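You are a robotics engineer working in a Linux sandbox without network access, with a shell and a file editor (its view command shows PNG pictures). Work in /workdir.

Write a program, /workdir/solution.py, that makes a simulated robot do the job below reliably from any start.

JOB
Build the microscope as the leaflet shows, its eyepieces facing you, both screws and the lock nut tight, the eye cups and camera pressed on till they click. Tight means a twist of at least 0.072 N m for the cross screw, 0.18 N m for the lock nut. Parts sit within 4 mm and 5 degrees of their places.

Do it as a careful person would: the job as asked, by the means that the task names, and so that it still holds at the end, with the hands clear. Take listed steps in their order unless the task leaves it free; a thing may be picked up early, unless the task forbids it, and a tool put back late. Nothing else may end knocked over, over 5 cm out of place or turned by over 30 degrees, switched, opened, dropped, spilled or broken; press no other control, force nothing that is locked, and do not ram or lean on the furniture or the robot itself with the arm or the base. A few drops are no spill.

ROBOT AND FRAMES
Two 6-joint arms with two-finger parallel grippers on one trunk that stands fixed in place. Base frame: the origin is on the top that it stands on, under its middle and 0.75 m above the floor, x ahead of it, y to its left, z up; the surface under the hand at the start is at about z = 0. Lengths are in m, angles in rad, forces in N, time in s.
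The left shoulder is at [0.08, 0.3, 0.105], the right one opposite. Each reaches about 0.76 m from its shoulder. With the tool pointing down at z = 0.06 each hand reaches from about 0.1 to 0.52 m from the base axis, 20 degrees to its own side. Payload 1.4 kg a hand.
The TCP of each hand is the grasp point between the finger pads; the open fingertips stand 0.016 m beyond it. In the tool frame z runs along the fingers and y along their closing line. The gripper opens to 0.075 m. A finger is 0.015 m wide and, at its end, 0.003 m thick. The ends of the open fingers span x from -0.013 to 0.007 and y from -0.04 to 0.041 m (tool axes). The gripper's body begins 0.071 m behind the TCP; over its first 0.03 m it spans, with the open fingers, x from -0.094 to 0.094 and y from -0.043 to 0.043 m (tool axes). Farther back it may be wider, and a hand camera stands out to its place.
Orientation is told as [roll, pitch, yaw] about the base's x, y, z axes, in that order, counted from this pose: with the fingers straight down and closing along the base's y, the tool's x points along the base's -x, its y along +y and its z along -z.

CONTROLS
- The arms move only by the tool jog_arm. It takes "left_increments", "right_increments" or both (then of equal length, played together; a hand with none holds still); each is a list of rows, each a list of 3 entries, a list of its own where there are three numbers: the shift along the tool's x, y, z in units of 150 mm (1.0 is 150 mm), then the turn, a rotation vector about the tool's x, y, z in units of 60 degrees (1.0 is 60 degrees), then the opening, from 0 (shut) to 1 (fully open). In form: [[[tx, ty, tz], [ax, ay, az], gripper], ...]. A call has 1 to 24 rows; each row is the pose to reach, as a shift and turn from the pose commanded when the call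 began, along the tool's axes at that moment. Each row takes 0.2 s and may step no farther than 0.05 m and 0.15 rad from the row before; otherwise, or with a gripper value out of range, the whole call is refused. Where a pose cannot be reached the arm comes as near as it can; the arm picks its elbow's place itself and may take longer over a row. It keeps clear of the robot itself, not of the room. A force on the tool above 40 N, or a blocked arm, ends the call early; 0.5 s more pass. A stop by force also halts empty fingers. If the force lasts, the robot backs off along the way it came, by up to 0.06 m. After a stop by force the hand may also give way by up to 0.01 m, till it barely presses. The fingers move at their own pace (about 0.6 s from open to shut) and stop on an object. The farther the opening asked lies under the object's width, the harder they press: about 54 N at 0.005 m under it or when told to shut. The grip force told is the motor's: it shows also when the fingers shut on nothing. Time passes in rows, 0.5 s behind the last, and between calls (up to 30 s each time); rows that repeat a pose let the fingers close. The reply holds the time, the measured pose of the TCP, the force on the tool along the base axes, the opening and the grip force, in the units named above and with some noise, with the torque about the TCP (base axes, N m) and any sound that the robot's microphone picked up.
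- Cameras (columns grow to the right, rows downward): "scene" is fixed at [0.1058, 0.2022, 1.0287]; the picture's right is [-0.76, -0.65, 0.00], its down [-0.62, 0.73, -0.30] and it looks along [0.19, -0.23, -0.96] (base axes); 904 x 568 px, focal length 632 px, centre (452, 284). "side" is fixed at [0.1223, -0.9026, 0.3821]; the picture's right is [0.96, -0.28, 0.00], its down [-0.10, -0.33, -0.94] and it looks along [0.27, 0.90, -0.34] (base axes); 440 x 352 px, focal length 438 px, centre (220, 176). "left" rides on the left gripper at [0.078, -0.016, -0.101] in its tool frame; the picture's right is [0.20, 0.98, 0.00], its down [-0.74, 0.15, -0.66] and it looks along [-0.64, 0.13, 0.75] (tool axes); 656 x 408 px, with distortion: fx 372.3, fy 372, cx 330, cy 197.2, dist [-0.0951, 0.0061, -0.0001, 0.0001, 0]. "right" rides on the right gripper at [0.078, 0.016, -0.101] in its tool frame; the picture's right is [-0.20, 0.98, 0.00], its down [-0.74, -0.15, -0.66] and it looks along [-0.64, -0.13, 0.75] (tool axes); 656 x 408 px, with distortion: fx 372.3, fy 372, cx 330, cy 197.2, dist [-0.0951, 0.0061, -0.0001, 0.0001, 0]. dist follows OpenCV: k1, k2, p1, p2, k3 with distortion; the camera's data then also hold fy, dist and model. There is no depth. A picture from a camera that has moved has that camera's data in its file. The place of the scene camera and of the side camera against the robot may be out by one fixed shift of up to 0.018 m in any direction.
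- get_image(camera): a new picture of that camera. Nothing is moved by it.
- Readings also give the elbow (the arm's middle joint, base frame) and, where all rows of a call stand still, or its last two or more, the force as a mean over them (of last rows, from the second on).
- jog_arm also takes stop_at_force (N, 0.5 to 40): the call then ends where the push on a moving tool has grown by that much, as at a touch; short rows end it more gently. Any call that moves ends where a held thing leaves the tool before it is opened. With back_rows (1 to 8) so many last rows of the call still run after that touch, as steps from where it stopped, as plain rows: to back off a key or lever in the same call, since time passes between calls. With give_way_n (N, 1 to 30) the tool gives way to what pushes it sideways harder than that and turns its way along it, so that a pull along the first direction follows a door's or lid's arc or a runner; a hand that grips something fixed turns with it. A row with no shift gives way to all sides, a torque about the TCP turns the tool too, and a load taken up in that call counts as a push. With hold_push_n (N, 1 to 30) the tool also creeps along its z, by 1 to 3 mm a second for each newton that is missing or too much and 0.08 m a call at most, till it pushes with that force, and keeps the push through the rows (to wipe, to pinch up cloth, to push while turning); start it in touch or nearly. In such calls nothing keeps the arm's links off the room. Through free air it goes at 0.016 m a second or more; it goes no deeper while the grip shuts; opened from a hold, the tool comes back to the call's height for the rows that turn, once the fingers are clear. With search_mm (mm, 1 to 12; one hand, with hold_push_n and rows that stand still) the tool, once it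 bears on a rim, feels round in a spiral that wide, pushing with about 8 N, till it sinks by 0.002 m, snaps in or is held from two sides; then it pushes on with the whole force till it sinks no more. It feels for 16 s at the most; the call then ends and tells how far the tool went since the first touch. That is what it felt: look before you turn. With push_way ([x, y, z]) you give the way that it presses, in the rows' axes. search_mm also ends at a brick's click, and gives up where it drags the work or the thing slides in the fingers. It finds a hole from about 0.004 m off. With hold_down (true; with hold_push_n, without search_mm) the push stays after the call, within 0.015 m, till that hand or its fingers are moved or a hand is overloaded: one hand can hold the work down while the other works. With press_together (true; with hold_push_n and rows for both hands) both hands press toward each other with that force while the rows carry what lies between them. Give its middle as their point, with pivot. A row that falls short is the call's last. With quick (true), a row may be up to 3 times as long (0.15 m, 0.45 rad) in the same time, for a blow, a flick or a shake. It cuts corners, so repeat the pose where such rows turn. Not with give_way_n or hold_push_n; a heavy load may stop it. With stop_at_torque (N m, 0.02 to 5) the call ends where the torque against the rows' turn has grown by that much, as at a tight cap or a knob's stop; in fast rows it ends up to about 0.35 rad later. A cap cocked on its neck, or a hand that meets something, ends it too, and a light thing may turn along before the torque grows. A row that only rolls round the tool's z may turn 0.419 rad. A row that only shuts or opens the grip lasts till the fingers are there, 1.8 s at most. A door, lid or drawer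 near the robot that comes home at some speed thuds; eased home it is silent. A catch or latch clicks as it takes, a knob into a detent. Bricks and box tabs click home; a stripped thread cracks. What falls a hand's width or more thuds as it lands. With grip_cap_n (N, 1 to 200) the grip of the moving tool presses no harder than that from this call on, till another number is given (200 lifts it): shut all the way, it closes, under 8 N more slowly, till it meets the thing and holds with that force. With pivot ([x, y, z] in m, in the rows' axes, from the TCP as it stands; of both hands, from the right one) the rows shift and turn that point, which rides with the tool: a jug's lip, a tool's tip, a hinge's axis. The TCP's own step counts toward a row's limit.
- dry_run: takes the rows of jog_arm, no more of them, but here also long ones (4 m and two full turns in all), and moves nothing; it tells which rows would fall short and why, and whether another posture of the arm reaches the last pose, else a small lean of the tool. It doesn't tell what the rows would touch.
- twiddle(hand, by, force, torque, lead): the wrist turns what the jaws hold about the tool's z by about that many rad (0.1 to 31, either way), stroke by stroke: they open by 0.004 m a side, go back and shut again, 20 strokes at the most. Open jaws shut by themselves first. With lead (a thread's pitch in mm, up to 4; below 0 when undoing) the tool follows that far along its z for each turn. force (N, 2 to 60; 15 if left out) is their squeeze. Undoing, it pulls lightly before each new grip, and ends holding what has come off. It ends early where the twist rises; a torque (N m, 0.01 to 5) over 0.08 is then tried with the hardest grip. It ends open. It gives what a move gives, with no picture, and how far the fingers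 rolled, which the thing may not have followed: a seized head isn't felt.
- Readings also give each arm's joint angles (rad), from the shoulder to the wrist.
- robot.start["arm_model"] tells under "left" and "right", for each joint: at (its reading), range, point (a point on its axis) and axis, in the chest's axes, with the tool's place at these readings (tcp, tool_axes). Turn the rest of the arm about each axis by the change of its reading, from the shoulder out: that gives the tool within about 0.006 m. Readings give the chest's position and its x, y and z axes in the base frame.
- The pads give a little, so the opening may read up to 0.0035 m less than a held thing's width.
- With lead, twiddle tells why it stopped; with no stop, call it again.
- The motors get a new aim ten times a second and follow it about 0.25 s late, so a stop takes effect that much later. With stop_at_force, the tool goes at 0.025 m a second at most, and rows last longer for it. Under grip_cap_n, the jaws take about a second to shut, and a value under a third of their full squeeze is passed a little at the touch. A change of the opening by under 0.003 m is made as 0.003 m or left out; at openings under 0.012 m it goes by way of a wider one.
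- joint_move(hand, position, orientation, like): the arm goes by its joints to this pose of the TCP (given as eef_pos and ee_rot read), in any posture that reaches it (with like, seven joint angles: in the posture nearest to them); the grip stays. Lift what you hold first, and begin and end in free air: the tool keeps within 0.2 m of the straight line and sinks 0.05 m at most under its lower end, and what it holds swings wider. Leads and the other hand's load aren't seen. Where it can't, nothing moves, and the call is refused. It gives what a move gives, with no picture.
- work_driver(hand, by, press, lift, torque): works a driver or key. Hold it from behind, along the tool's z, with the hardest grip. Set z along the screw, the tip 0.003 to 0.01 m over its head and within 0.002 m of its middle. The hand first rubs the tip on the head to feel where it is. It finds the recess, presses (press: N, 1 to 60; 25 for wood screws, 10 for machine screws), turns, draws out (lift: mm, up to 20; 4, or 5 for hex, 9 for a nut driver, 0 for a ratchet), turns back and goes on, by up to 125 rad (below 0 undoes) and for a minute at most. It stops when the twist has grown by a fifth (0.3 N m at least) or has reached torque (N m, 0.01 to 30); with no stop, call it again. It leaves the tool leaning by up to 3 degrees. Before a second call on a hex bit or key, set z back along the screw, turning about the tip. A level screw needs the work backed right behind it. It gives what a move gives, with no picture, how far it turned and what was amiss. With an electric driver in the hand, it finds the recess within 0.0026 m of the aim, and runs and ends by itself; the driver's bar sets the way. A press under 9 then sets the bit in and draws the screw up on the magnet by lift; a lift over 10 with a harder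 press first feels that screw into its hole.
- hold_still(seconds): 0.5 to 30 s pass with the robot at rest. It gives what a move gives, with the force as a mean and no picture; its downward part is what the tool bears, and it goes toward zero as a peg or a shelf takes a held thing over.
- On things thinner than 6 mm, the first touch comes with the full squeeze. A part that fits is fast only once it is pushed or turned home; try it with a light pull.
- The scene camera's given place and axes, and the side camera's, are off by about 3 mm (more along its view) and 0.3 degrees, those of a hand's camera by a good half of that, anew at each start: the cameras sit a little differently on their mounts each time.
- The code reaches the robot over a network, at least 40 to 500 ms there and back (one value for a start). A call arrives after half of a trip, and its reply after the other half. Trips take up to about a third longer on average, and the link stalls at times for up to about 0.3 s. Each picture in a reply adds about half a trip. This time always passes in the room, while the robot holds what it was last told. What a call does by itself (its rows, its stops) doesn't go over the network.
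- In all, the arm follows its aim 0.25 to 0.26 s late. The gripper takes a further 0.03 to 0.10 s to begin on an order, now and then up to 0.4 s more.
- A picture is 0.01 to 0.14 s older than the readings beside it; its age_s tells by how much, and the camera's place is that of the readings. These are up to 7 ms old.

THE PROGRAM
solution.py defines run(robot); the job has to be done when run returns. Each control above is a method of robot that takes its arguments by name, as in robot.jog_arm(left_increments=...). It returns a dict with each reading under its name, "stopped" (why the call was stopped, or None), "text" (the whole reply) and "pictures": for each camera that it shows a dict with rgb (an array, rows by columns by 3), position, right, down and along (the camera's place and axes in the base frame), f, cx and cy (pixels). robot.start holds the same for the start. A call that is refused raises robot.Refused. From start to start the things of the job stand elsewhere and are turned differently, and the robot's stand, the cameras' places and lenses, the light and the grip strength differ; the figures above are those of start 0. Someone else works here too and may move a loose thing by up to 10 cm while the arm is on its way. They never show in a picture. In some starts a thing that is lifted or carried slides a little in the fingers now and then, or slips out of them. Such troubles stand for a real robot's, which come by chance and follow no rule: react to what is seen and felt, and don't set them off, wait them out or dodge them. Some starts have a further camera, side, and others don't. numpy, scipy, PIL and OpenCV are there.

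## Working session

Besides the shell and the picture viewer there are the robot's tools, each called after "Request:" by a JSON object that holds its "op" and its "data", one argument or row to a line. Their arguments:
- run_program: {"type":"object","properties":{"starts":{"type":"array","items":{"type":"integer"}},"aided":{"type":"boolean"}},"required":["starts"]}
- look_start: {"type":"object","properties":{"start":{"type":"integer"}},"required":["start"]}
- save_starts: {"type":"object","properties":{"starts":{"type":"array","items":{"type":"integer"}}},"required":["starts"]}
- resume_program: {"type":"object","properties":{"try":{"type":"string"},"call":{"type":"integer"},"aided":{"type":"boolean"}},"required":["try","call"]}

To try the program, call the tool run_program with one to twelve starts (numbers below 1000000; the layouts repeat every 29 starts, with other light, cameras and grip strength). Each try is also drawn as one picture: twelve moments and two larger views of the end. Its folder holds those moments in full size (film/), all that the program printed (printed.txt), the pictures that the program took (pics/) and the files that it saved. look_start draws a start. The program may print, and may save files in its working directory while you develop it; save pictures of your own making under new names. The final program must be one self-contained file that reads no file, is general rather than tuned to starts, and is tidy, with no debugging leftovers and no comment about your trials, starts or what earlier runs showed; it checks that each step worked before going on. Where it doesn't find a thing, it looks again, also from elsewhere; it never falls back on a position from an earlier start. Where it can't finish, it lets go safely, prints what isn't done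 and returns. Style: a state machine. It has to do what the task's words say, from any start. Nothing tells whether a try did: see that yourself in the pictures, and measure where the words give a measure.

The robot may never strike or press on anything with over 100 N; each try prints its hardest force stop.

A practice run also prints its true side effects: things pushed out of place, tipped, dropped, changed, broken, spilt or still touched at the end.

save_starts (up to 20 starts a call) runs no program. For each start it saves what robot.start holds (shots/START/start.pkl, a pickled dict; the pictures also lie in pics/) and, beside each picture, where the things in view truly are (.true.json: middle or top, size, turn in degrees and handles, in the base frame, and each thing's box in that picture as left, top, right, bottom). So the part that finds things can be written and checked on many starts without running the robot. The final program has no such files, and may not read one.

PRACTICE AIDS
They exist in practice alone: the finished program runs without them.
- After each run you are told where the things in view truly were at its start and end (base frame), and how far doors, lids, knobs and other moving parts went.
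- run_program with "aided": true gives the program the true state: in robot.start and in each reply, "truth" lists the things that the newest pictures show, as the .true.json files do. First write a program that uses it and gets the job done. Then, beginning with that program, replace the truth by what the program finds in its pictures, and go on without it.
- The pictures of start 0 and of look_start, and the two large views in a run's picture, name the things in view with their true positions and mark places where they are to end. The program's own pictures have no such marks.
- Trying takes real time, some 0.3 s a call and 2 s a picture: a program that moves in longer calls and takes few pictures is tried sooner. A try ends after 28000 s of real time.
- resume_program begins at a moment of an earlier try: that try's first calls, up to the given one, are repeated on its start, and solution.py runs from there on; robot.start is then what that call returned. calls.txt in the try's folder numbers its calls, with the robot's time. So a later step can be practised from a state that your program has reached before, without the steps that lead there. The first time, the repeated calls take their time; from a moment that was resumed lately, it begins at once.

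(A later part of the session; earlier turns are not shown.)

```bash
cd /workdir; cat src/f_belief.py src/g_world.py
```

```text
from e_kin import *
# ---------------------------------------------------------------------------------------------
# What is believed: one Kalman filter over the errors of the arms, the cameras and the parts.


class Belief:
    def __init__(self):
        self.P, self.members = np.zeros((0, 0)), []

    def enter(self, member, covariance):
        n = len(self.P)
        self.P = np.pad(self.P, (0, 6))
        self.P[n:, n:] = covariance
        self.members.append(member)
        return slice(n, n + 6)

    def observe(self, J, H, b):
        """Takes in a measurement of J times the error, given as information H and b."""
        PJ = self.P @ J.T
        gain = np.linalg.inv(np.eye(len(H)) + H @ J @ PJ)
        error = PJ @ gain @ b
        self.P -= PJ @ gain @ H @ PJ.T
        self.P = (self.P + self.P.T) / 2
        for member in self.members:
            member.correct(error[member.slot])


class Numbers:
    """Six uncertain numbers."""

    def __init__(self, belief, values, deviations):
        self.x = np.array(values, float)
        self.slot = belief.enter(self, np.diag(np.square(deviations)))

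    def correct(self, error):
        self.x += error


class Frame:
    """An uncertain pose, fixed to a parent or (with none) to the table."""

    def __init__(self, belief, parent, T, covariance):
        self.belief, self.parent, self.local = belief, parent, T
        self.slot = belief.enter(self, covariance)

    def correct(self, error):
        self.local = self.local @ nudge(error)

    @property
    def T(self):
        return self.local if self.parent is None else self.parent.T @ self.local

    def sensitivity(self):
        """How the pose moves, in its own axes, with the filter's errors."""
        if self.parent is None:
            J = np.zeros((6, len(self.belief.P)))
        else:
            J = adjoint(inv(self.local)) @ self.parent.sensitivity()
        J[:, self.slot] += np.eye(6)
        return J

    def against(self, other):
        """The pose in the frame of other, and its sensitivity."""
        if other is None:
            return self.T, self.sensitivity()
        T = inv(other.T) @ self.T
        return T, self.sensitivity() - adjoint(inv(T)) @ other.sensitivity()

    def doubt(self, other=None):
        J = self.against(other)[1]
        return J @ self.belief.P @ J.T

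    def attach(self, parent):
        self.local, J = self.against(parent)
        self.parent, P = parent, self.belief.P
        P[self.slot] = J @ P
        P[:, self.slot] = P @ J.T

    def loosen(self, covariance):
        self.belief.P[self.slot, self.slot] += covariance

    def reset(self, parent, T, covariance):
        self.parent, self.local, P = parent, T, self.belief.P
        P[self.slot] = P[:, self.slot] = 0
        self.loosen(covariance)

    def measure(self, other, error, covariance, axes=np.eye(6)):
        """Takes in that the pose against other is off by error, along these of its own axes."""
        H = np.linalg.inv(covariance)
        self.belief.observe(axes @ self.against(other)[1], H, H @ error)


class Tool(Frame):
    """Where a hand truly is. Its own pose is the part of the error that changes with the posture."""

    PLAY = 0.12 * DEG

    def __init__(self, belief, hand, q):
        self.hand, self.q, self.width, self.load, self.slack = hand, q, 75 * MM, 0.0, 0.0
        self.root = Frame(belief, None, pose(ROOT[hand]), spread(4 * MM, 0.7))
        self.offsets = Numbers(belief, np.zeros(6), np.array([0.7, 0.7, 0.7, 2, 2, 2.5]) * DEG)
        self.give = Numbers(belief, np.array([0, 0.03, 0.02, 0.4, 0.55, 0.6]) * DEG,
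                            np.array([0.01, 0.04, 0.06, 0.25, 0.3, 0.3]) * DEG)
        super().__init__(belief, None, np.eye(4), self.wobble())
        self.camera = Frame(belief, self, MOUNT[hand], spread(1.5 * MM, 0.25))

    def wobble(self, degrees=(0.05, 0.04, 0.04, 0.08, 0.09, 0.08), metres=0.2 * MM):
        J = joint_motions(self.hand, self.q) * degrees * DEG
        return J @ J.T + spread(metres, 0.0)

    def torques(self, q):
        """What the weights turn the joints with."""
        torques = np.zeros(6)
        _, upper, fore, wrist, palm, tool = links(self.hand, q)
        masses = ((1.47, upper, (0, 0, 0.13), 2), (0.98, fore, (0, 0, 0.13), 3), (0.47, wrist, (0, 0, 0.04), 4),
                  (0.4, palm, (0, 0, 0), 5), (0.7, tool, (-0.035, 0, -0.087), 6), (self.load, tool, (0, 0, 0), 6))
        places = np.array([T[:3, 3] for T in (upper, upper, fore, wrist, palm, palm)])
        axes = np.array([(0, 0, 1), upper[:3, 1], fore[:3, 1], wrist[:3, 1], -palm[:3, 0], palm[:3, 2]])
        for mass, T, centre, n in masses:
            lever = apply(T, centre) - places[:n]
            torques[:n] += 9.81 * mass * (lever[:, 0] * axes[:n, 1] - lever[:, 1] * axes[:n, 0])
        return torques

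    def sag(self, q):
        """How far the links lie off their motors, by weight and by the play in the gears."""
        torques = self.torques(q)
        return self.give.x * torques + self.PLAY * np.tanh(torques / 0.1) + (self.slack, 0, 0, 0, 0, 0)

    def true_joints(self, q):
        return q + self.offsets.x + self.sag(q)

    def at(self, q):
        return self.root.T @ pose(-ROOT[self.hand]) @ forward(self.hand, self.true_joints(q)) @ self.local

    def frames(self, q):
        """About where the links are at these readings."""
        place = self.root.local @ pose(-ROOT[self.hand])
        return [place @ T for T in links(self.hand, q + self.offsets.x + self.droop)]

    def balls(self, q, opening):
        frames = self.frames(q)
        return np.vstack([moved(frames[5], hand_balls(self.hand, opening)), arm_balls(frames)])

    def rough_joints(self, T):
        """About the readings at which the hand has this pose, or None."""
        q = inverse(self.hand, pose(ROOT[self.hand]) @ inv(self.root.local) @ T)
        return None if q is None else q - self.offsets.x - self.droop

    def joints_for(self, T):
        q = self.rough_joints(T @ inv(self.local))
        return None if q is None else q + self.droop - self.sag(q)

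    @property
    def droop(self):
        return self.give.x * (0, 4, 4, 0.5, 0, 0) + self.PLAY * np.array([0, 1, 1, 1, 0, 0])

    @property
    def T(self):
        return self.at(self.q)

    def sensitivity(self):
        J = adjoint(inv(self.T) @ self.root.T) @ self.root.sensitivity()
        J[:, self.offsets.slot] = joint_motions(self.hand, self.true_joints(self.q))
        J[:, self.give.slot] = J[:, self.offsets.slot] * self.torques(self.q)
        J[:, self.slot] = np.eye(6)
        return J

    def read(self, T, swing=0.0):
        """Takes a new reading of the pose. swing is the first joint's last clear turn, where that is known."""
        q = inverse(self.hand, T)
        if q is None:
            return
        swing = swing or q[0] - self.q[0]
        kept, P = math.exp(-norm(q - self.q) / 0.5), self.belief.P
        self.q, self.local = q, nudge(kept * twist(self.local))
        slack, self.slack = self.slack, float(np.clip(self.slack - swing, -self.PLAY, self.PLAY))
        P[self.slot] *= kept
        P[:, self.slot] *= kept
        self.loosen((1 - kept ** 2) * self.wobble() + self.wobble(np.eye(6)[0] * 0.2 * abs(slack - self.slack) / DEG, 0))
from f_belief import *
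# ---------------------------------------------------------------------------------------------
# The things on the table, followed from picture to picture.


def on_table(T, metres, degrees):
    """The covariance of a thing that rests on the table and may slide and turn there."""
    A = adjoint(inv(T) @ shift(T[0, 3], T[1, 3], 0))
    return A @ spread((metres, metres, 0.05 * MM), np.array([0.03, 0.03, degrees])) @ A.T


def loosely(shape, metres, degrees):
    """The covariance of a thing that may shift any way and turn about its middle."""
    A = adjoint(pose(shape.centre))
    return A @ spread(metres, degrees) @ A.T


class Thing(Frame):
    """A part or fixture. grain is the finest pixel size at which its kind has been checked."""

    def __init__(self, belief, kind):
        super().__init__(belief, None, np.eye(4), np.zeros((6, 6)))
        self.kind, self.shape, self.known, self.grain = kind, kind.shape, False, math.inf

    @property
    def loose(self):
        return self.parent is None and not any(getattr(other, "parent", None) is self for other in self.belief.members)

    def put(self, T, metres, degrees):
        self.reset(None, T, on_table(T, metres, degrees if self.kind.folds or T[2, 2] < 0.9 else 0.1))
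        self.known = True

    def relabel(self, T):
        """Takes a pose that leaves the thing alike as its pose."""
        A, P = adjoint(inv(T) @ self.T), self.belief.P
        self.local = self.local @ inv(self.T) @ T
        P[self.slot] = A @ P[self.slot]
        P[:, self.slot] = P[:, self.slot] @ A.T

    def nudged(self):
        """The covariance of an unnoticed push or slip."""
        if self.parent is None:
            return on_table(self.T, 5 * MM, 6 if self.kind.folds or self.T[2, 2] < 0.9 else 0.1)
        return loosely(self.shape, 3 * MM, np.array([4, 4, 6 if self.kind.folds else 0.1]))


class View:
    """A picture, the camera that took it, and how well each thing was seen in it."""

    def __init__(self, picture, camera):
        self.picture, self.camera = picture, camera
        self.quality, self.amount = {}, {}

    def shows(self, thing):
        return self.quality.get(thing, 0.0) > SEEN

    def lacks(self, thing):
        return thing in self.quality and self.amount[thing] > 20 and not self.shows(thing)


SEEN = 0.45
ROBOT = [(STAND, np.eye(4))] + [(ARM_FOOT, shift(x, y, 0)) for x, y, _ in ROOT.values()]


def note(*words):
    pass


class Table:
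    """A map of where the table has been seen bare, and where something unknown lies on it."""

    CELL, CORNER, SIZE, CLUTTER = 5 * MM, np.array([-0.06, -0.9]), (160, 300), 0.028

    def __init__(self):
        self.points = np.c_[np.indices(self.SIZE).reshape(2, -1).T * self.CELL + self.CORNER, np.zeros(np.prod(self.SIZE))]
        self.bare, self.taken = np.zeros(self.SIZE, bool), np.zeros(self.SIZE, bool)
        self.room = np.ones(self.SIZE)

    def spacing(self, mask):
        return cv2.distanceTransform(mask.astype(np.uint8), cv2.DIST_L2, 5).clip(0, 200) * self.CELL

    def mark(self, bare, taken, things):
        named = np.zeros(self.SIZE, np.uint8)
        for thing in things:
            cells = (apply(thing.T, thing.kind.skin)[:, :2] - self.CORNER) / self.CELL
            cv2.fillConvexPoly(named, cv2.convexHull(np.round(cells[:, ::-1]).astype(np.int32)), 1)
        self.bare |= bare.reshape(self.SIZE)
        self.taken = (self.taken | taken.reshape(self.SIZE)) & (self.spacing(named == 0) > 0.02)
        self.room = self.spacing(self.bare | ~self.taken)

    def distances(self, points):
        """How far points are from the table and from the unknown things on it."""
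        i, j = np.clip(np.round((points[:, :2] - self.CORNER) / self.CELL).astype(int), 0, np.array(self.SIZE) - 1).T
        return np.minimum(points[:, 2], np.hypot(self.room[i, j], np.maximum(points[:, 2] - self.CLUTTER, 0)))

    def clear_points(self, radius):
        x, y, _ = self.points.T
        return self.points[(self.spacing(self.bare).ravel() > radius) & (x > 0.05) & (x < 0.62)][::3]


class World:
    def __init__(self, start):
        self.belief = Belief()
        self.tools = {hand: Tool(self.belief, hand, inverse(hand, told_pose(start, hand))) for hand in HANDS}
        self.cameras = {hand: tool.camera for hand, tool in self.tools.items()}
        self.cameras["scene"] = Frame(self.belief, None, camera_pose(start["pictures"]["scene"]), spread(10 * MM, 0.5))
        self.things = [Thing(self.belief, kind) for kind in [BASE, *(step.kind for step in STEPS), BLOCK, LEAFLET, LEAFLET]]
        self.base, self.table, self.refused = self.things[0], Table(), []
        self.blanks = {hand: Picture(start["pictures"][hand]) for hand in HANDS}

    def known(self):
        return [thing for thing in self.things if thing.known]

    def built(self):
        return [thing for thing in self.known() if thing is self.base or isinstance(thing.parent, Thing)]

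    def may_hold(self, place):
        """Whether a place is near enough to the base for a part of its kit to lie there."""
        return abs(place[1] - self.base.T[1, 3]) < 0.52 if self.base.known else place[1] < 0.45

    def unknown_height(self):
        """How high the tallest part stands that has not been found."""
        return max([t.shape.high[2] for t in self.things[:-3] if not t.known], default=0.0)

    def hide_fingers(self, picture, hand, opening):
        for hull in finger_hulls(hand, opening):
            picture.cover(apply(inv(self.cameras[hand].local), hull), 4, picture.free)

    def blank(self, hand, opening):
        """A picture that only tells which part of a hand camera's view the fingers leave free."""
        picture = copy.copy(self.blanks[hand])
        picture.free = picture.free.copy()
        self.hide_fingers(picture, hand, opening)
        return picture

    def view(self, data, name):
        """Makes a view of a camera's picture, with the robot masked out."""
        picture, camera = Picture(data), self.cameras[name]
        back = inv(camera.T)
        for hand, tool in self.tools.items():
            if hand == name:
                self.hide_fingers(picture, hand, tool.width)
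            else:
                picture.cover_balls(moved(back, tool.balls(tool.q, tool.width)))
        return View(picture, camera)

    def fit(self, view, thing, extra=0.0):
        back = inv(view.camera.T)
        bodies = [(t.shape, t.T) for t in [thing] + [t for t in view.amount if t is not thing and t.known]] + ROBOT
        return Fit(view.picture, [(shape, back @ T) for shape, T in bodies], thing.doubt(view.camera) + extra)

    def observe(self, view, thing, steady=False):
        """Fits a thing to a view and corrects the belief by it. A steady thing is sought farther off only if it isn't seen."""
        best, tool = self.fit(view, thing), view.camera.parent
        view.amount[thing] = best.amount
        if best.amount < 6:
            return
        if best.solve().quality < (SEEN if steady else 0.7) and best.amount > 15 and not isinstance(thing.parent, Thing):
            wide = self.fit(view, thing, thing.nudged()).solve()
            moves = best.edges.jacobian(view.picture, best.guess) @ (wide.x - best.x)
            if wide.quality > max(best.quality + 0.15, 0.55) and np.abs(moves).max() > 2.5:
                note("  nudged", thing.kind.name, best.quality, wide.quality, wide.x)
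                thing.loosen(thing.nudged())
                if tool and not any(view.shows(t) and t.parent is not tool for t in view.quality):
                    tool.loosen(6 * tool.wobble())
                best = wide
        view.quality[thing] = best.quality if best.misfit < 40 else 0.0
        if view.shows(thing):
            self.belief.observe(thing.against(view.camera)[1], *best.information())

    def follow(self, view, steady=None):
        """Fits the known things to a view, the plainest first."""
        back = inv(view.camera.T)
        view.amount = {t: 0.0 for t in self.known() if view.picture.may_show(apply(back @ t.T, t.shape.centre), t.shape.radius)}
        amounts = {t: self.fit(view, t).amount * (3 if t.kind is BASE else 1) for t in view.amount if t.kind is not LEAFLET}
        for thing in sorted(amounts, key=lambda t: -amounts[t]):
            self.observe(view, thing, thing is steady)
        return view
```

```bash
cd /workdir; cat src/h_find.py src/h_space.py
```

```text
from g_world import *
# ---------------------------------------------------------------------------------------------
# Finding things in a picture: patches that aren't table are compared with each kind's looks.

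# For each colour, the least and most brightness and paleness of a top, then of a wall.
# Both are reckoned against the table: paleness 0 is its hue, 1 is grey, and more is bluish.
LOOKS = {WHITE: (-0.4, 9, 0.5, 1.6, -1.0, 9, -0.2, 1.6), BLACK: (-9, -0.25, 0.0, 1.75, -9, -0.45, -0.5, 1.75),
         GREY: (-0.8, 0.25, 0.4, 1.7, -9, 0.0, -0.3, 1.7), STEEL: (-0.8, 9, 0.35, 1.7, -1.1, 9, -0.4, 1.7),
         BLUE: (-9, 9, 1.75, 99, -9, 9, 1.3, 99), LENS: (-9, 9, 1.0, 99, -9, 9, 0.5, 99),
         RED: (-9, 9, -99, 99, -9, 9, -99, 99), YELLOW: (-0.6, 9, -99, 0.5, -9, 9, -99, 0.5),
         PAPER: (-1.5, 9, 0.3, 9, -1.5, 9, 0.3, 9), PINE: (-0.5, 9, -0.9, 0.35, -1.2, 9, -0.9, 0.35)}
AROUND = 2 * WOOD


class Search:
    """What a view shows besides the known things."""

    def __init__(self, world, view):
        self.world, self.view, self.picture = world, view, view.picture
        self.back = inv(view.camera.T)
        self.bodies = [(shape, self.back @ T) for shape, T in ROBOT]
        self.explain()
        self.maps, self.strangers = self.classify(), []

    def explain(self, but=None):
        """Masks out the robot and the known things."""
        self.open = self.picture.free.copy()
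        self.others = [(t.shape, self.back @ t.T) for t in self.view.amount if t.known and t is not but] + self.bodies
        for shape, T in self.others:
            for solid in shape.solids:
                self.picture.cover(apply(T, solid.corners), 6 if shape is LEAFLET.shape else 3, self.open)

    def on_table(self, uv, z=0.0):
        T = inv(self.back)
        rays = self.picture.rays(uv) @ T[:3, :3].T
        return T[:3, 3] + rays * ((z - T[2, 3]) / np.minimum(rays[:, 2:], -1e-3))

    def classify(self):
        """For each colour and side, a map of how much each pixel speaks for it; None with no table in view."""
        g = np.log(self.picture.image + 10)
        light, red, yellow = g.mean(-1), g[..., 0] - g[..., 1], g[..., 1] - g[..., 2]
        uv = np.argwhere(self.open[::4, ::4])[:, ::-1] * 4
        x, y, _ = self.on_table(uv).T
        u, v = uv[(x > -0.03) & (x < 0.6) & (y > -0.7) & (y < 0.6)].T
        warm = (red[v, u] > 0.08) & (red[v, u] < 0.42) & (yellow[v, u] > 0.22) & (yellow[v, u] < 0.55)
        if warm.sum() < 300:
            return None
        u, v = u[warm], v[warm]
        red, yellow = red - np.median(red[v, u]), yellow - np.median(yellow[v, u])
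        pale = -(0.18 * red + 0.25 * yellow) / 0.095
        hue = (np.abs(pale) < 0.35) & (red < 0.15)
        share = (hue & (light > np.median(light[v, u]) - 0.7)).astype(np.float32)
        light = light - (cv2.blur(light * share, (101, 101)) + 0.02 * np.median(light[v, u])) / (cv2.blur(share, (101, 101)) + 0.02)
        self.wood = hue & (light > -0.6)
        uv = np.argwhere(cv2.erode((self.wood & self.open)[::2, ::2], np.ones((3, 3), np.uint8)))[:, ::-1] * 2
        x, y, _ = self.on_table(uv).T
        uv = np.vstack([uv[(x > -0.08) & (x < 0.72) & (np.abs(y) < 0.86)], np.c_[u, v][:3]])
        self.top = cv2.fillConvexPoly(np.zeros_like(self.open), cv2.convexHull(uv.astype(np.int32)), 1)
        maps = np.zeros((2 * len(ALBEDO), *light.shape), np.float32)
        maps[AROUND] = np.where(self.wood, 1, -1)
        for colour, limits in LOOKS.items():
            for side, (dark, bright, least, most) in enumerate((limits[:4], limits[4:])):
                fits = (light > dark) & (light < bright) & (pale > least) & (pale < most) & ((red > 0.2) == (colour == RED))
                maps[2 * colour + side] = np.where(fits, np.where(self.wood, 0.3, 1), -1)
        return maps

    def pattern(self, shape, T, count):
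        """Points over a body as the camera sees it and on the table round it, with the map for each."""
        uv = self.picture.project(apply(self.back @ T, shape.rows[:, :3]))
        low, high = np.clip([uv.min(0), uv.max(0)], -60, np.array(self.open.shape[::-1]) + 60)
        step = max(math.sqrt(np.prod(high - low) / count), 1.0)
        rim = math.ceil(2.0 / step) + 1
        us, vs = (np.arange(a - (rim + 1) * step, b + (rim + 2) * step, step) for a, b in zip(low, high))
        uv = grid(us, vs, 0)[:, :2]
        rays = self.picture.rays(uv)
        depth, what = cast([(shape, self.back @ T)], rays)
        inside = (what[:, 0] == 0).reshape(len(vs), len(us)).astype(np.uint8)
        near, far = (cv2.dilate(inside, np.ones((2 * k + 1,) * 2, np.uint8)).ravel() > 0 for k in (rim - 1, rim))
        around, inside = self.on_table(uv[far & ~near]), inside.ravel() > 0
        around = around[around[:, 0] < 0.67]
        points = np.vstack([apply(inv(self.back), rays[inside] * depth[inside, None]), around])
        return points, np.r_[2 * what[inside, 3] + (what[inside, 2] > 0), np.full(len(around), AROUND)].astype(int)

    def likeness(self, shape, T, shifts=np.zeros((1, 3)), count=900):
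        """How well the colours in and round a body agree with the picture, under each shift."""
        points, labels = self.pattern(shape, T, count)
        uv = self.picture.project(apply(self.back, points + shifts[:, None]))
        u, v = np.moveaxis(np.clip(np.round(uv).astype(int), 0, np.array(self.open.shape[::-1]) - 1), -1, 0)
        votes, least = self.maps[labels, v, u] * self.open[v, u], 0.3 if shape is LEAFLET.shape else 0.75
        inner, outer = (votes[:, part].sum(1) / np.maximum(self.open[v, u][:, part].sum(1), least * part.sum() + 1)
                        for part in (labels != AROUND, labels == AROUND))
        return 0.6 * inner + 0.4 * outer

    def guess(self, kind, middle, reach, rests, yaws):
        """The pose near a point at which the colours agree best, and how well."""
        steps = np.linspace(-reach, reach, 11)
        shifts, best = grid(steps, steps, 0.0), (-1.0, None)
        for rest in rests:
            lying = rest[2, 2] < 0.9
            for yaw in yaws or np.arange(0, 360 // (1 if lying else kind.folds or 360), 15):
                T = rz(yaw * DEG) @ rest
                T = shift(*(middle - apply(T, kind.shape.centre))[:2], 0) @ T
                scores = self.likeness(kind.shape, T, shifts, 150)
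                best = max(best, (scores.max(), pose(shifts[scores.argmax()]) @ T), key=lambda b: b[0])
        return best

    def patches(self):
        """The middle, width and mean votes of each patch that is neither table nor known, the largest first."""
        strange = cv2.morphologyEx((self.open & ~self.wood).astype(np.uint8), cv2.MORPH_CLOSE, np.ones((3, 3), np.uint8))
        found = []
        for neck in (1, 5, 11):
            mask = cv2.morphologyEx(strange & self.top, cv2.MORPH_OPEN, cv2.getStructuringElement(cv2.MORPH_ELLIPSE, (neck, neck)))
            count, labels, stats, middles = cv2.connectedComponentsWithStats(mask)
            for k in sorted(range(1, count), key=lambda k: -stats[k, 4]):
                x, y, w, h, area = stats[k]
                place = self.on_table(middles[k][None])[0]
                scale = apply(self.back, place)[2] / self.picture.f[0]
                own = labels[y:y + h, x:x + w] == k
                if (area > 5 * neck ** 2 and 0 < scale < 3 * MM and self.world.may_hold(place)
                        and self.open[y:y + h, x:x + w][own].mean() > 0.7):
                    found.append((middles[k], math.sqrt(area), scale, (self.maps[:, y:y + h, x:x + w][:, own] > 0).mean(1)))
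        return found

    def confirm(self, kind, T, metres, degrees):
        """Fits a guess to the edges. Gives its worth and pose."""
        if not (kind.folds or T[2, 2] < 0.9):
            degrees = 0.1
        A = adjoint(inv(T) @ self.view.camera.T)
        prior = on_table(T, metres, degrees) + A @ self.view.camera.doubt() @ A.T
        fit = Fit(self.picture, [(kind.shape, self.back @ T)] + self.others, prior)
        if fit.amount < 5 or fit.solve().quality < SEEN:
            return 0.0, T
        T = inv(self.back) @ fit.T
        return fit.quality + self.likeness(kind.shape, T)[0], T

    def best_turn(self, kind, T, worth):
        """The best of a pose and of those turned from it that may be taken for it."""
        middle = apply(T, kind.shape.centre)
        turns = [(180,), (-20, 20, 70, 90, 110)][kind.folds == 2] if kind.folds or T[2, 2] < 0.9 else ()
        return max([(worth, T)] + [self.confirm(kind, about(middle, rz(a * DEG)) @ T, 2 * MM, 6) for a in turns], key=lambda f: f[0])

    def adopt(self, thing, T):
        """Takes a thing to be at rest at about T, and lets this view place it."""
        rest = min(thing.kind.rests, key=lambda rest: norm(rest[2] - T[2]))
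        level = turn_onto(T[:3, :3] @ rest[2, :3], UP) @ pose(R=T[:3, :3])
        middle = apply(T, thing.shape.centre)
        eye = self.view.camera.T[:3, 3]
        height = apply(rest, thing.shape.centre)[2]
        middle = eye + (middle - eye) * (height - eye[2]) / (middle[2] - eye[2])
        thing.put(pose(middle) @ level @ pose(-thing.shape.centre), 0.03, 20)
        camera = self.view.camera
        error = twist(inv(inv(camera.T) @ thing.T) @ self.back @ T)
        thing.measure(camera, error, loosely(thing.shape, 0.004 * norm(middle - eye), 2))
        self.world.observe(self.view, thing)
        thing.grain = self.grain(thing)
        self.explain()

    def grain(self, thing):
        return norm(apply(self.back @ thing.T, thing.shape.centre)) / self.picture.f[0]

    def review(self, thing):
        """Checks a loose thing that isn't seen where it should be, or is seen finer than before."""
        self.explain(thing)
        uv = self.picture.project(apply(self.back @ thing.T, thing.kind.skin))
        if (self.picture.sample(self.open, uv, cv2.INTER_NEAREST) > 0).mean() > 0.7:
            worth = self.view.quality[thing] + self.likeness(thing.shape, thing.T)[0]
            best, T = self.best_turn(thing.kind, thing.T, worth + 0.05)
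            note("   review", thing.kind.name, worth, best)
            if best < 1.1:
                thing.known = False
            elif best > worth + 0.05:
                self.adopt(thing, T)
            thing.grain = min(thing.grain, self.grain(thing))
        self.explain()

    def run(self, fallen=False):
        """Looks for the things that aren't known. With fallen, also for such as lie on their sides."""
        if self.maps is None:
            return
        for thing in list(self.view.quality):
            if thing.loose and (self.view.lacks(thing) and self.grain(thing) < 2 * thing.grain or self.grain(thing) < 0.7 * thing.grain):
                self.review(thing)
        for thing in self.world.things[-2:]:
            if not thing.known:
                guesses = [self.guess(LEAFLET, (0.6, y, 0), 0.06, LEAFLET.rests, (-8, 0, 8)) for y in np.arange(-0.6, 0.7, 0.12)]
                score, T = max(guesses, key=lambda g: g[0])
                worth, T = self.confirm(LEAFLET, T, 8 * MM, 3) if score > 0.5 else (0, T)
                note("   leaflet", score, worth, T[:2, 3], yaw_of(T) / DEG)
                if worth < 1.2:
                    break
                self.adopt(thing, T)
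        tried, patches = [], self.patches()
        while patches:
            middle, width, scale, votes = patches.pop(0)
            if all(norm(np.r_[middle, 2 * width] - other) > 0.25 * width for other in tried):
                tried.append(np.r_[middle, 2 * width])
                if self.identify(middle, width * scale, scale, votes, fallen):
                    patches = self.patches()
        self.strangers = [self.on_table(middle[None])[0] for middle, width, scale, _ in self.patches() if 5 * MM < width * scale < 0.1]
        self.chart()

    def identify(self, middle, size, scale, votes, fallen):
        """Tells whether a patch is one of the things that aren't known."""
        wanted, guesses = {t.kind: t for t in self.world.things[:-2] if not t.known}, []
        for kind in wanted:
            if (kind.sizes[0] < size < kind.sizes[1] and kind.shape.radius > 10 * scale
                    and votes[kind.colours].max() > 0.25):
                rests = kind.rests if fallen else kind.rests[:1]
                place = self.on_table(middle[None], apply(rests[0], kind.shape.centre)[2] if kind is not COLUMN else 0.03)[0]
                reach = 0.4 * kind.shape.radius + 2 * MM
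                guesses.append((*self.guess(kind, place, reach, rests, None), kind, reach))
        if BLOCK in wanted and size < 8 * MM and scale < 1.5 * MM and votes[2 * BLACK] > 0.25:
            x, y, _ = self.on_table(middle[None], BLOCK.shape.high[2])[0]
            poses = [shift(x, y, 0) @ rz(a * DEG) @ mm(18, 0, 0) for a in range(0, 360, 6)]
            T = min(poses, key=lambda T: self.picture.sample(self.picture.image, self.picture.project(apply(self.back @ T, [(0.018, 0, 0.011)]))).sum())
            guesses.append((1.0, T, BLOCK, 4 * MM))
        found = [(*self.confirm(kind, T, reach / 8 + MM, 6), kind)
                 for score, T, kind, reach in sorted(guesses, key=lambda g: -g[0])[:3] if score > 0.35]
        worth, T, kind = max(found, key=lambda f: f[0], default=(0, None, None))
        if found:
            note("   patch", middle.round(), size * 1000, scale * 1000, *["%s %.2f" % (f[2].name, f[0]) for f in found])
        if worth > 1.0:
            worth, T = self.best_turn(kind, T, worth)
        if worth > 1.3:
            self.adopt(wanted[kind], T)
        return worth > 1.3

    def chart(self):
        table = self.world.table
        seen = apply(self.back, table.points)
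        uv = self.picture.project(seen)
        near = (seen[:, 2] > 0.05) & (np.hypot(seen[:, 0], seen[:, 1]) < 1.3 * seen[:, 2])
        wood, taken = (near & (self.picture.sample(self.open & mask, uv, cv2.INTER_NEAREST) > 0) for mask in (self.wood, ~self.wood))
        table.mark(wood, taken, self.world.known())
from h_find import *
# ---------------------------------------------------------------------------------------------
# Keeping clear of things, and paths round them.

FAR, ROOMY = 0.03, 0.014
PARK = {"right": np.array([-1.2, -0.3, 1.6, 1.0, 0, 0]), "left": np.array([1.2, -0.3, 1.6, 1.0, 0, 0])}


class Space:
    """What one arm has to keep clear of: the table up to a floor, these (shape, pose) pairs and the other arm."""

    def __init__(self, world, hand, bodies, parked=False, floor=0.0):
        self.tool, other = world.tools[hand], world.tools[OTHER[hand]]
        self.table, self.floor = world.table, floor
        frames = other.frames(PARK[other.hand] if parked else other.q)
        self.other = np.vstack([arm_balls(frames), [*apply(frames[5], (-0.02, 0, -0.07)), 0.11]])
        self.bodies = [(shape, inv(T)) for shape, T in bodies + ROBOT]
        self.centres = np.array([apply(inv(back), shape.centre) for shape, back in self.bodies])
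        self.radii = np.array([shape.radius for shape, _ in self.bodies])

    def distances(self, balls, count=None):
        """How far each ball is from the first count bodies, up to FAR."""
        P, r = balls[:, :3], balls[:, 3]
        d = np.minimum(self.table.distances(P) - r, FAR)
        middle = (P.min(0) + P.max(0)) / 2
        reach = (np.linalg.norm(P - middle, axis=1) + r).max() + FAR
        for k in np.flatnonzero((np.linalg.norm(self.centres - middle, axis=1) < self.radii + reach)[:count]):
            shape, back = self.bodies[k]
            outside = np.maximum(np.abs(apply(back, P) - shape.centre) - (shape.high - shape.centre), 0)
            j = np.flatnonzero(np.sqrt((outside * outside).sum(1)) - r < d)
            if len(j):
                d[j] = np.minimum(d[j], shape.distance(apply(back, P[j])) - r[j])
        for *centre, radius in self.other[np.linalg.norm(self.other[:, :3] - middle, axis=1) < self.other[:, 3] + reach]:
            d = np.minimum(d, np.linalg.norm(P - centre, axis=1) - r - radius - 0.01)
        return d

    def gaps(self, q, opening, load=None, T=None):
        """The clearance of the fingers with their load, that of the rest of the arm, and the height over the floor."""
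        frames = self.tool.frames(q)
        balls = hand_balls(self.tool.hand, opening)
        if load is not None:
            balls = np.vstack([np.c_[load, np.zeros(len(load))], balls])
        balls = moved(frames[5] if T is None else T, balls)
        d, n = self.distances(balls), len(PALM[self.tool.hand])
        arm = arm_balls(frames)
        hand = moved(frames[5], PALM[self.tool.hand][-7:])
        own = np.linalg.norm(hand[:, None, :3] - arm[:8, :3], axis=2) - hand[:, 3:] - arm[:8, 3] + 0.01
        return d[:-n].min(), min(d[-n:].min(), self.distances(arm[2:], -2).min(), own.min()), (balls[:, 2] - balls[:, 3]).min() - self.floor

    def retreat(self, q, opening, load):
        """Joint steps along the shortest straight way out of a tight place. The tool tilts where a joint is at its end."""
        T, gaps = forward(self.tool.hand, q), np.array(self.gaps(q, opening, load))
        low, high, found = np.minimum(q, JOINT_LOW + 0.05), np.maximum(q, JOINT_HIGH - 0.05), []
        for way in (-T[:3, 2], unit(UP - T[:3, 2]), UP, unit(-T[:3, 2] * (1, 1, 0))) if gaps[:2].min() < ROOMY else ():
            steps = [q]
            while len(steps) < 15:
                p, X = steps[-1], pose(way * 0.012 * len(steps)) @ T
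                for _ in range(3):
                    J, error = joint_motions(self.tool.hand, p), twist(inv(forward(self.tool.hand, p)) @ X)
                    scale = np.array([1, 1, 1, 0.05, 0.05, 0.05])
                    step = np.linalg.lstsq(J * scale[:, None], error * scale, rcond=None)[0]
                    J[:, (p + step < low) | (p + step > high)] = 0
                    p = p + np.linalg.lstsq(J * scale[:, None], error * scale, rcond=None)[0]
                now = np.array(self.gaps(p, opening, load))
                if (now < np.minimum(gaps - 1.5 * MM, ROOMY)).any() or np.abs(p - steps[-1]).max() > 0.15 or joint_room(p) < 0:
                    break
                steps.append(p)
                if now[:2].min() > ROOMY:
                    found.append(steps[1:])
                    break
        return min(found, key=len, default=[])

    def path(self, start, goal, opening, load=None):
        """Joint waypoints from start to goal, or None."""
        direct = self.route(start, goal, opening, load, 0)
        if direct:
            return direct
        first, last = ([q] + self.retreat(q, opening, load) for q in (start, goal))
        middle = self.route(first[-1], last[-1], opening, load, 600)
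        return middle and first[1:] + middle + last[-2::-1]

    def route(self, start, goal, opening, load, attempts):
        """Grows random trees from both ends till they meet. The room asked for grows with the distance from the ends."""
        ends = np.array([start, goal])
        tight = np.array([self.gaps(q, opening, load) for q in ends]) - 0.5 * MM

        def free(q):
            away = np.abs(ends - q).max(1, keepdims=True)
            return (self.gaps(q, opening, load) >= np.minimum(tight + 0.04 * away, ROOMY).min(0)).all()

        def joined(a, b):
            n = int(np.abs(b - a) @ (0.5, 0.5, 0.4, 0.25, 0.2, 0.13) / 0.012) + 1
            return all(free(a + (b - a) * (k + 1) / n) for k in sorted(range(n), key=lambda k: -((k + 1) & -(k + 1))))

        if joined(start, goal):
            return [goal]
        rng, trees = np.random.default_rng(0), ([(start, None)], [(goal, None)])
        for attempt in range(attempts):
            side = attempt % 2
            here, there = (tree[rng.integers(len(tree))][0] for tree in (trees[side], trees[1 - side]))
            aim = here + (there - here) * rng.uniform(0, 0.7)
            aim = aim + rng.normal((0, -0.15, -0.1, -0.1, 0, 0), 0.08 + attempt / 400)
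            aim, tips = np.clip(aim, JOINT_LOW + 0.08, JOINT_HIGH - 0.08), []
            for tree in (trees[side], trees[1 - side]):
                node = min(tree, key=lambda node: norm(node[0] - aim))
                if not joined(node[0], aim):
                    break
                tips.append((aim, node))
                tree.append(tips[-1])
            if len(tips) == 2:
                first, second = (chain(tip) for tip in tips[::1 - 2 * side])
                points = first[::-1] + second[1:]
                kept = [0]
                while kept[-1] < len(points) - 1:
                    i = kept[-1]
                    kept.append(next(j for j in range(len(points) - 1, i, -1) if j == i + 1 or joined(points[i], points[j])))
                return [points[i] for i in kept[1:]]
        return None


def chain(node):
    return [node[0]] + (chain(node[1]) if node[1] else [])
```

```bash
cd /workdir; cat src/i_plan.py src/j_arm.py
```

```text
from h_space import *
# ---------------------------------------------------------------------------------------------
# Choosing grips, and places on the table to change them.

APPROACH, HOVER = 40 * MM, 17 * MM
BODY_GAP, JOINT_GAP = 4 * MM, 0.07


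class Stance:
    """A hand at a part: the part's pose, the grip, and the way in which the open hand comes and goes."""

    def __init__(self, hand, T, grip, way, opening, cost):
        self.hand, self.T, self.grip, self.way, self.opening, self.cost = hand, T, grip, way, opening, cost


def sound_grips(kind):
    """The grips in which nothing but the pads meets the part."""
    def sound(grip):
        balls = moved(grip.T, hand_balls("right", grip.width + 2.5 * MM))
        d = kind.shape.distance(balls[:, :3]) - balls[:, 3] * (balls[:, 3] > 5 * MM)
        return d.min() > 0 and d[2 * len(FINGER):].min() > BODY_GAP
    return [grip for grip in kind.grips if sound(grip)]


class Planner:
    """Plans the handling of one thing. The things in ignored count as taken away."""

    def __init__(self, world, thing, ignored=()):
        self.world, self.thing, self.kind = world, thing, thing.kind
        self.others = [(t.shape, t.T) for t in world.known() if t is not thing and t not in ignored]
        self.spaces = {hand: Space(world, hand, self.others, True) for hand in HANDS}
        self.grips = sound_grips(self.kind)

    def strain(self, hand, T):
        """What a tool pose costs the joints; infinite where they don't reach it."""
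        q = self.world.tools[hand].rough_joints(T)
        room = joint_room(q)
        if room < JOINT_GAP or any(hand == h and np.abs(q - other).max() < 0.2 for h, other in self.world.refused):
            return math.inf
        return 0.03 / room + 0.1 * abs(q[4]) + 0.05 * abs(q[5]) + 0.2 * max(1.1 - q[2], 0)

    def crowding(self, hand, poses, opening):
        """What the nearness of things costs along these tool poses; infinite where the hand meets one."""
        space, worst = self.spaces[hand], 0.0
        for T in poses:
            q = space.tool.rough_joints(T)
            if joint_room(q) < JOINT_GAP - 0.03:
                return math.inf
            finger, body, _ = space.gaps(q, opening, T=T)
            if finger < self.kind.gap or body < BODY_GAP:
                return math.inf
            worst = max(worst, 0.3 * MM / (finger - self.kind.gap + 0.8 * MM) + 3 * MM / body)
        return worst

    def stance(self, hand, T, grip, rise, turns=None):
        """The best way to stand at the part in pose T, from where it can be raised by the vector rise."""
        options = sorted((self.strain(hand, T @ turn @ grip.T) + self.strain(hand, pose(rise) @ T @ turn @ grip.T), k)
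                         for k, turn in enumerate(turns or self.kind.turns))
        for strain, k in options:
            if strain == math.inf:
                break
            P = T @ (turns or self.kind.turns)[k]
            tool = P @ grip.T
            shares = np.linspace(0, 1, int(norm(rise) / 0.02) + 2)
            cost = self.crowding(hand, [pose(rise * s) @ tool for s in shares], grip.width)
            for gape in (16 * MM, 7 * MM) if cost < math.inf else ():
                opening = min(grip.width + gape, 75 * MM)
                for way in (-tool[:3, 2], unit(UP - tool[:3, 2]), UP):
                    poses = [pose(way * APPROACH * s) @ tool for s in (0, 0.3, 0.6, 1)]
                    balls = np.vstack([moved(inv(P) @ X, hand_balls(hand, opening)) for X in poses])
                    if (self.kind.shape.distance(balls[:, :3]) - balls[:, 3]).min() > 1.5 * MM:
                        coming = self.crowding(hand, poses, opening)
                        if coming < math.inf:
                            return Stance(hand, P, grip, way, opening, strain / 2 + max(cost, coming) + 2 * MM / gape)
        return None

    def picks(self, hand, T, grips, most):
        """Up to so many stances from which the part in pose T can be lifted, the best first."""
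        found = []
        for grip in sorted(grips, key=lambda g: g.cost + min(self.strain(hand, T @ turn @ g.T) for turn in self.kind.turns)):
            found += filter(None, [self.stance(hand, T, grip, UP * HOVER)])
            if len(found) == most:
                break
        return sorted(found, key=lambda s: s.cost + s.grip.cost)

    def blindness(self, stance, step):
        """How unsure the hand's camera leaves the end of a part that hangs over its seat."""
        T = stance.T @ shift(0, 0, step.depth - step.short + 4 * MM)
        tool, picture = T @ stance.grip.T, self.world.blank(stance.hand, stance.grip.width)
        back = inv(tool @ MOUNT[stance.hand])
        bodies = [(self.kind.shape, T)] + [(t.shape, t.T) for t in self.world.built()]
        seen, firmness = [(shape, back @ X) for shape, X in bodies], np.zeros((2, 6, 6))
        for k, (shape, X) in enumerate(seen):
            if picture.may_show(apply(X, shape.centre), shape.radius):
                edges = Edges(picture, seen, k)
                J = edges.jacobian(picture, X) @ adjoint(inv(bodies[k][1]) @ T)
                firmness[min(k, 1)] += (J.T * edges.weight * edges.plain) @ J * 0.2
        A = adjoint(inv(T) @ tool)
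        priors = [A @ spread(metres, degrees) @ A.T for metres, degrees in ((1 * MM, 2), (2 * MM, 0.5))]
        doubt = sum(np.linalg.inv(np.linalg.inv(P) + H) for P, H in zip(priors, firmness))
        return math.sqrt(doubt[0, 0] + doubt[1, 1])

    def fittings(self, hand, seat, step, grips):
        """The stances at which the part can be brought home to its seat, the best first."""
        rise = seat[:3, 2] * (step.depth - step.short + HOVER)
        found = list(filter(None, [self.stance(hand, seat @ shift(0, 0, step.short), grip, rise) for grip in grips]))
        for stance in found:
            stance.blind = self.blindness(stance, step)
            stance.cost += stance.blind / MM
        return sorted(found, key=lambda s: s.cost + s.grip.cost)

    def spots(self, near, avoid=None):
        """Free places on the table, the nearest to a point and the roomiest first."""
        size = min(self.kind.shape.high[:2] - self.kind.shape.centre[:2])
        points = self.world.table.clear_points(size + 0.015)
        if avoid is not None:
            points = points[avoid(points)]
        balls = np.c_[points[:, :2], np.full(len(points), 0.08), np.zeros(len(points))]
        room = np.full(len(points), 0.09)
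        for shape, T in self.others + ROBOT:
            for z in (0.004, 0.03):
                balls[:, 2] = z
                room = np.minimum(room, shape.distance(apply(inv(T), balls[:, :3])) + (0.0 if shape.high[2] > 0.03 else 0.01))
        order = np.argsort(np.linalg.norm(points[:, :2] - near[:2], axis=1) - 3 * room)
        spots = []
        for p in points[order[room[order] > size + 0.02]]:
            if all(norm(p - other) > 0.035 for other in spots):
                spots.append(p)
        return spots

    def rests(self, spot):
        """The poses in which the part can stand on a spot with room round it."""
        count = 12 // self.kind.folds if self.kind.folds else 1
        centre = self.kind.shape.centre * (1, 1, 0)
        poses = [pose(spot) @ rz(k * math.pi / 6) @ self.kind.rests[0] @ pose(-centre) for k in range(count)]
        skin = np.c_[self.kind.skin, np.zeros(len(self.kind.skin))]
        return [T for T in poses if self.spaces["right"].distances(moved(shift(0, 0, 0.02) @ T, skin)).min() > 0.012
                and min(shape.distance(apply(inv(X) @ T, self.kind.skin)).min() for shape, X in self.others) > 0.012]

    def transfer(self, picks, spots, onward=None):
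        """A pick, and a stance to set the part down in, on a spot from which one of the onward grips takes it."""
        for spot in spots[:40]:
            found = []
            for T in self.rests(spot):
                later = self.picks("right", T, onward, 1) if onward else []
                if onward and not later:
                    continue
                for pick in picks:
                    put = self.stance(pick.hand, T, pick.grip, UP * HOVER)
                    if put:
                        found.append((pick.cost + pick.grip.cost + put.cost + sum(s.cost + s.grip.cost for s in later), pick, put))
                        break
            if found:
                return min(found, key=lambda f: f[0])[1:]
        return None
from i_plan import *
# ---------------------------------------------------------------------------------------------
# Moving an arm. Goals are true poses of the tool; what is sent is in terms of its readings.

FULL = 75 * MM


class Trouble(Exception):
    """Something has not gone as planned."""


class Arm:
    def __init__(self, robot, world, hand):
        self.robot, self.world, self.hand, self.tool = robot, world, hand, world.tools[hand]
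        self.aim = self.told = told_pose(robot.start, hand)
        self.opening, self.cap, self.reply = FULL, 200, robot.start
        self.lead, self.camera_offsets = np.zeros(6), []
        self.read_picture(robot.start["pictures"][hand])

    def read_picture(self, data):
        """A picture's camera data are a newer reading of the pose, with a small fixed offset."""
        T = camera_pose(data) @ inv(MOUNT[self.hand])
        self.camera_offsets.append(T[:3, 3] - told_pose(self.reply, self.hand)[:3, 3])
        self.told = pose(-np.median(self.camera_offsets, 0)) @ T
        self.tool.read(self.told)

    @property
    def held(self):
        return next((thing for thing in self.world.known() if thing.parent is self.tool), None)

    @property
    def force(self):
        return np.array(self.reply[self.hand + "_wrist_force"])

    def play(self, poses, **options):
        """Sends poses as rows, and tells whether all of them were played."""
        for k in range(0, len(poses), 20):
            steps = [twist(inv(self.aim) @ T) for T in poses[k:k + 20]]
            rows = [[(x[:3] / 0.15).tolist(), (x[3:] / (60 * DEG)).tolist(), self.opening / FULL] for x in steps]
            self.reply = self.robot.jog_arm(**{self.hand + "_increments": rows}, **options)
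            azimuths = np.array([wrist_azimuth(self.hand, T) for T in poses[k:k + 20]])
            swings = [a for a in azimuths[-1] - azimuths if abs(a) > 0.6 * DEG]
            self.aim, self.told = poses[k:k + 20][-1], told_pose(self.reply, self.hand)
            self.tool.read(self.told, swings[-1] if swings else 0.0)
            self.tool.width = self.reply[self.hand + "_gripper_width"]
            if self.reply["stopped"] or "out of reach" in self.reply["text"] or "would meet" in self.reply["text"]:
                self.aim, self.lead = self.told, np.zeros(6)
                return False
        return True

    def joints_for(self, T):
        q = self.tool.joints_for(T)
        if joint_room(q) < -0.03:
            raise Trouble("the %s arm does not reach" % self.hand)
        return q

    def command(self, T):
        """The pose to ask for so that the tool truly comes to T."""
        X = forward(self.hand, self.joints_for(T))
        return pose(X[:3, 3] + self.lead[:3], rotation(self.lead[3:]) @ X[:3, :3])

    def glide(self, goals, pace=0.01, **options):
        """Goes along straight lines through the goals, by pace metres a row."""
        poses = [self.aim]
        for start, T in zip([self.tool.T] + goals, goals):
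            x = twist(inv(start) @ T)
            n = int(max(norm(x[:3]) / pace, norm(x[3:]) / min(10 * pace, 0.12))) + 1
            for k in range(n):
                goal = self.command(between(start, T, (k + 1) / n))
                y = twist(inv(poses[-1]) @ goal)
                m = int(max(norm(y[:3]) / 0.045, norm(y[3:]) / 0.14)) + 1
                poses += [poses[-1] @ nudge(y * (i + 1) / m) for i in range(m)]
        return self.play(poses[1:], **options)

    def settle(self, T, tolerance, point=(0, 0, 0), axis=UP):
        """Creeps to T till a point of the tool is within tolerance of its place there, and less nearly along an axis.

        Small shifts come out more exactly than turns do, so the tool is turned only where it has to be."""
        for _ in range(8):
            q, place = self.joints_for(T), apply(self.told, point)
            X = forward(self.hand, q)
            error, turn = apply(X, point) - place, rotvec(X[:3, :3] @ self.told[:3, :3].T)
            turn = 0.8 * turn * (norm(turn) > 0.5 * DEG + 5 * tolerance)
            if norm(error - 0.5 * axis * (axis @ error)) < tolerance and not turn.any() or norm(self.aim[:3, 3] - X[:3, 3]) > 0.015:
                break
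            swing = wrist_azimuth(self.hand, pose(error) @ self.told) - self.tool.q[0]
            q[0] += (self.tool.slack + math.copysign(Tool.PLAY, swing)) * (abs(swing) > 0.04 * DEG)
            self.play([pose(apply(forward(self.hand, q), point) - place) @ about(place, nudge(np.r_[0, 0, 0, turn])) @ self.aim])
        self.keep_aim(T)

    def keep_aim(self, T):
        """Takes the present command as the one that brings the tool to T."""
        X = forward(self.hand, self.joints_for(T))
        self.lead = np.r_[self.aim[:3, 3] - X[:3, 3], rotvec(self.aim[:3, :3] @ X[:3, :3].T)]

    def travel(self, q, opening=None, floor=0.0):
        """Goes to these joint readings on a path that is clear of everything."""
        held = self.held
        space = Space(self.world, self.hand, [(t.shape, t.T) for t in self.world.known() if t is not held], floor=floor)
        if held:
            path = space.path(self.tool.q, q, self.tool.width, apply(held.local, held.kind.skin))
        else:
            self.opening = self.opening if opening is None else opening
            path = space.path(self.tool.q, q, max(self.opening, self.tool.width))
        if path is None:
            raise Trouble("the %s arm finds no free path" % self.hand)
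        poses, start = [], inverse(self.hand, self.aim)
        for a, b in zip([self.tool.q if start is None else start] + path, path):
            poses += joint_rows(self.hand, a, b)
        self.lead = np.zeros(6)
        if not self.play(poses) and np.abs(self.tool.q - q).max() > 0.06:
            self.world.refused.append((self.hand, q))
            raise Trouble("the %s arm was stopped on its way" % self.hand)
        self.aim = between(self.aim, self.told, 0.25)

    def grip(self, opening, cap=None):
        self.opening, options = opening, {}
        if cap is not None and cap != self.cap:
            self.cap = options["grip_cap_n"] = cap
        self.play([self.aim], **options)
        return self.tool.width


def joint_rows(hand, a, b):
    """Tool poses along a line of joint angles, with a gentle start and end."""
    frames = [forward(hand, a + (b - a) * s) for s in np.linspace(0, 1, 13)]
    steps = np.array([twist(inv(A) @ B) for A, B in zip(frames, frames[1:])])
    rows = 12 * max(np.linalg.norm(steps[:, :3], axis=1).max() / 0.04, np.linalg.norm(steps[:, 3:], axis=1).max() / 0.125)
    speeds = np.r_[0.25, 0.6, np.ones(max(math.ceil(rows - 1.7), 0)), 0.55, 0.22, 0.08] if rows > 0.35 else np.ones(1)
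    return [forward(hand, a + (b - a) * s) for s in np.cumsum(speeds) / speeds.sum()]
```

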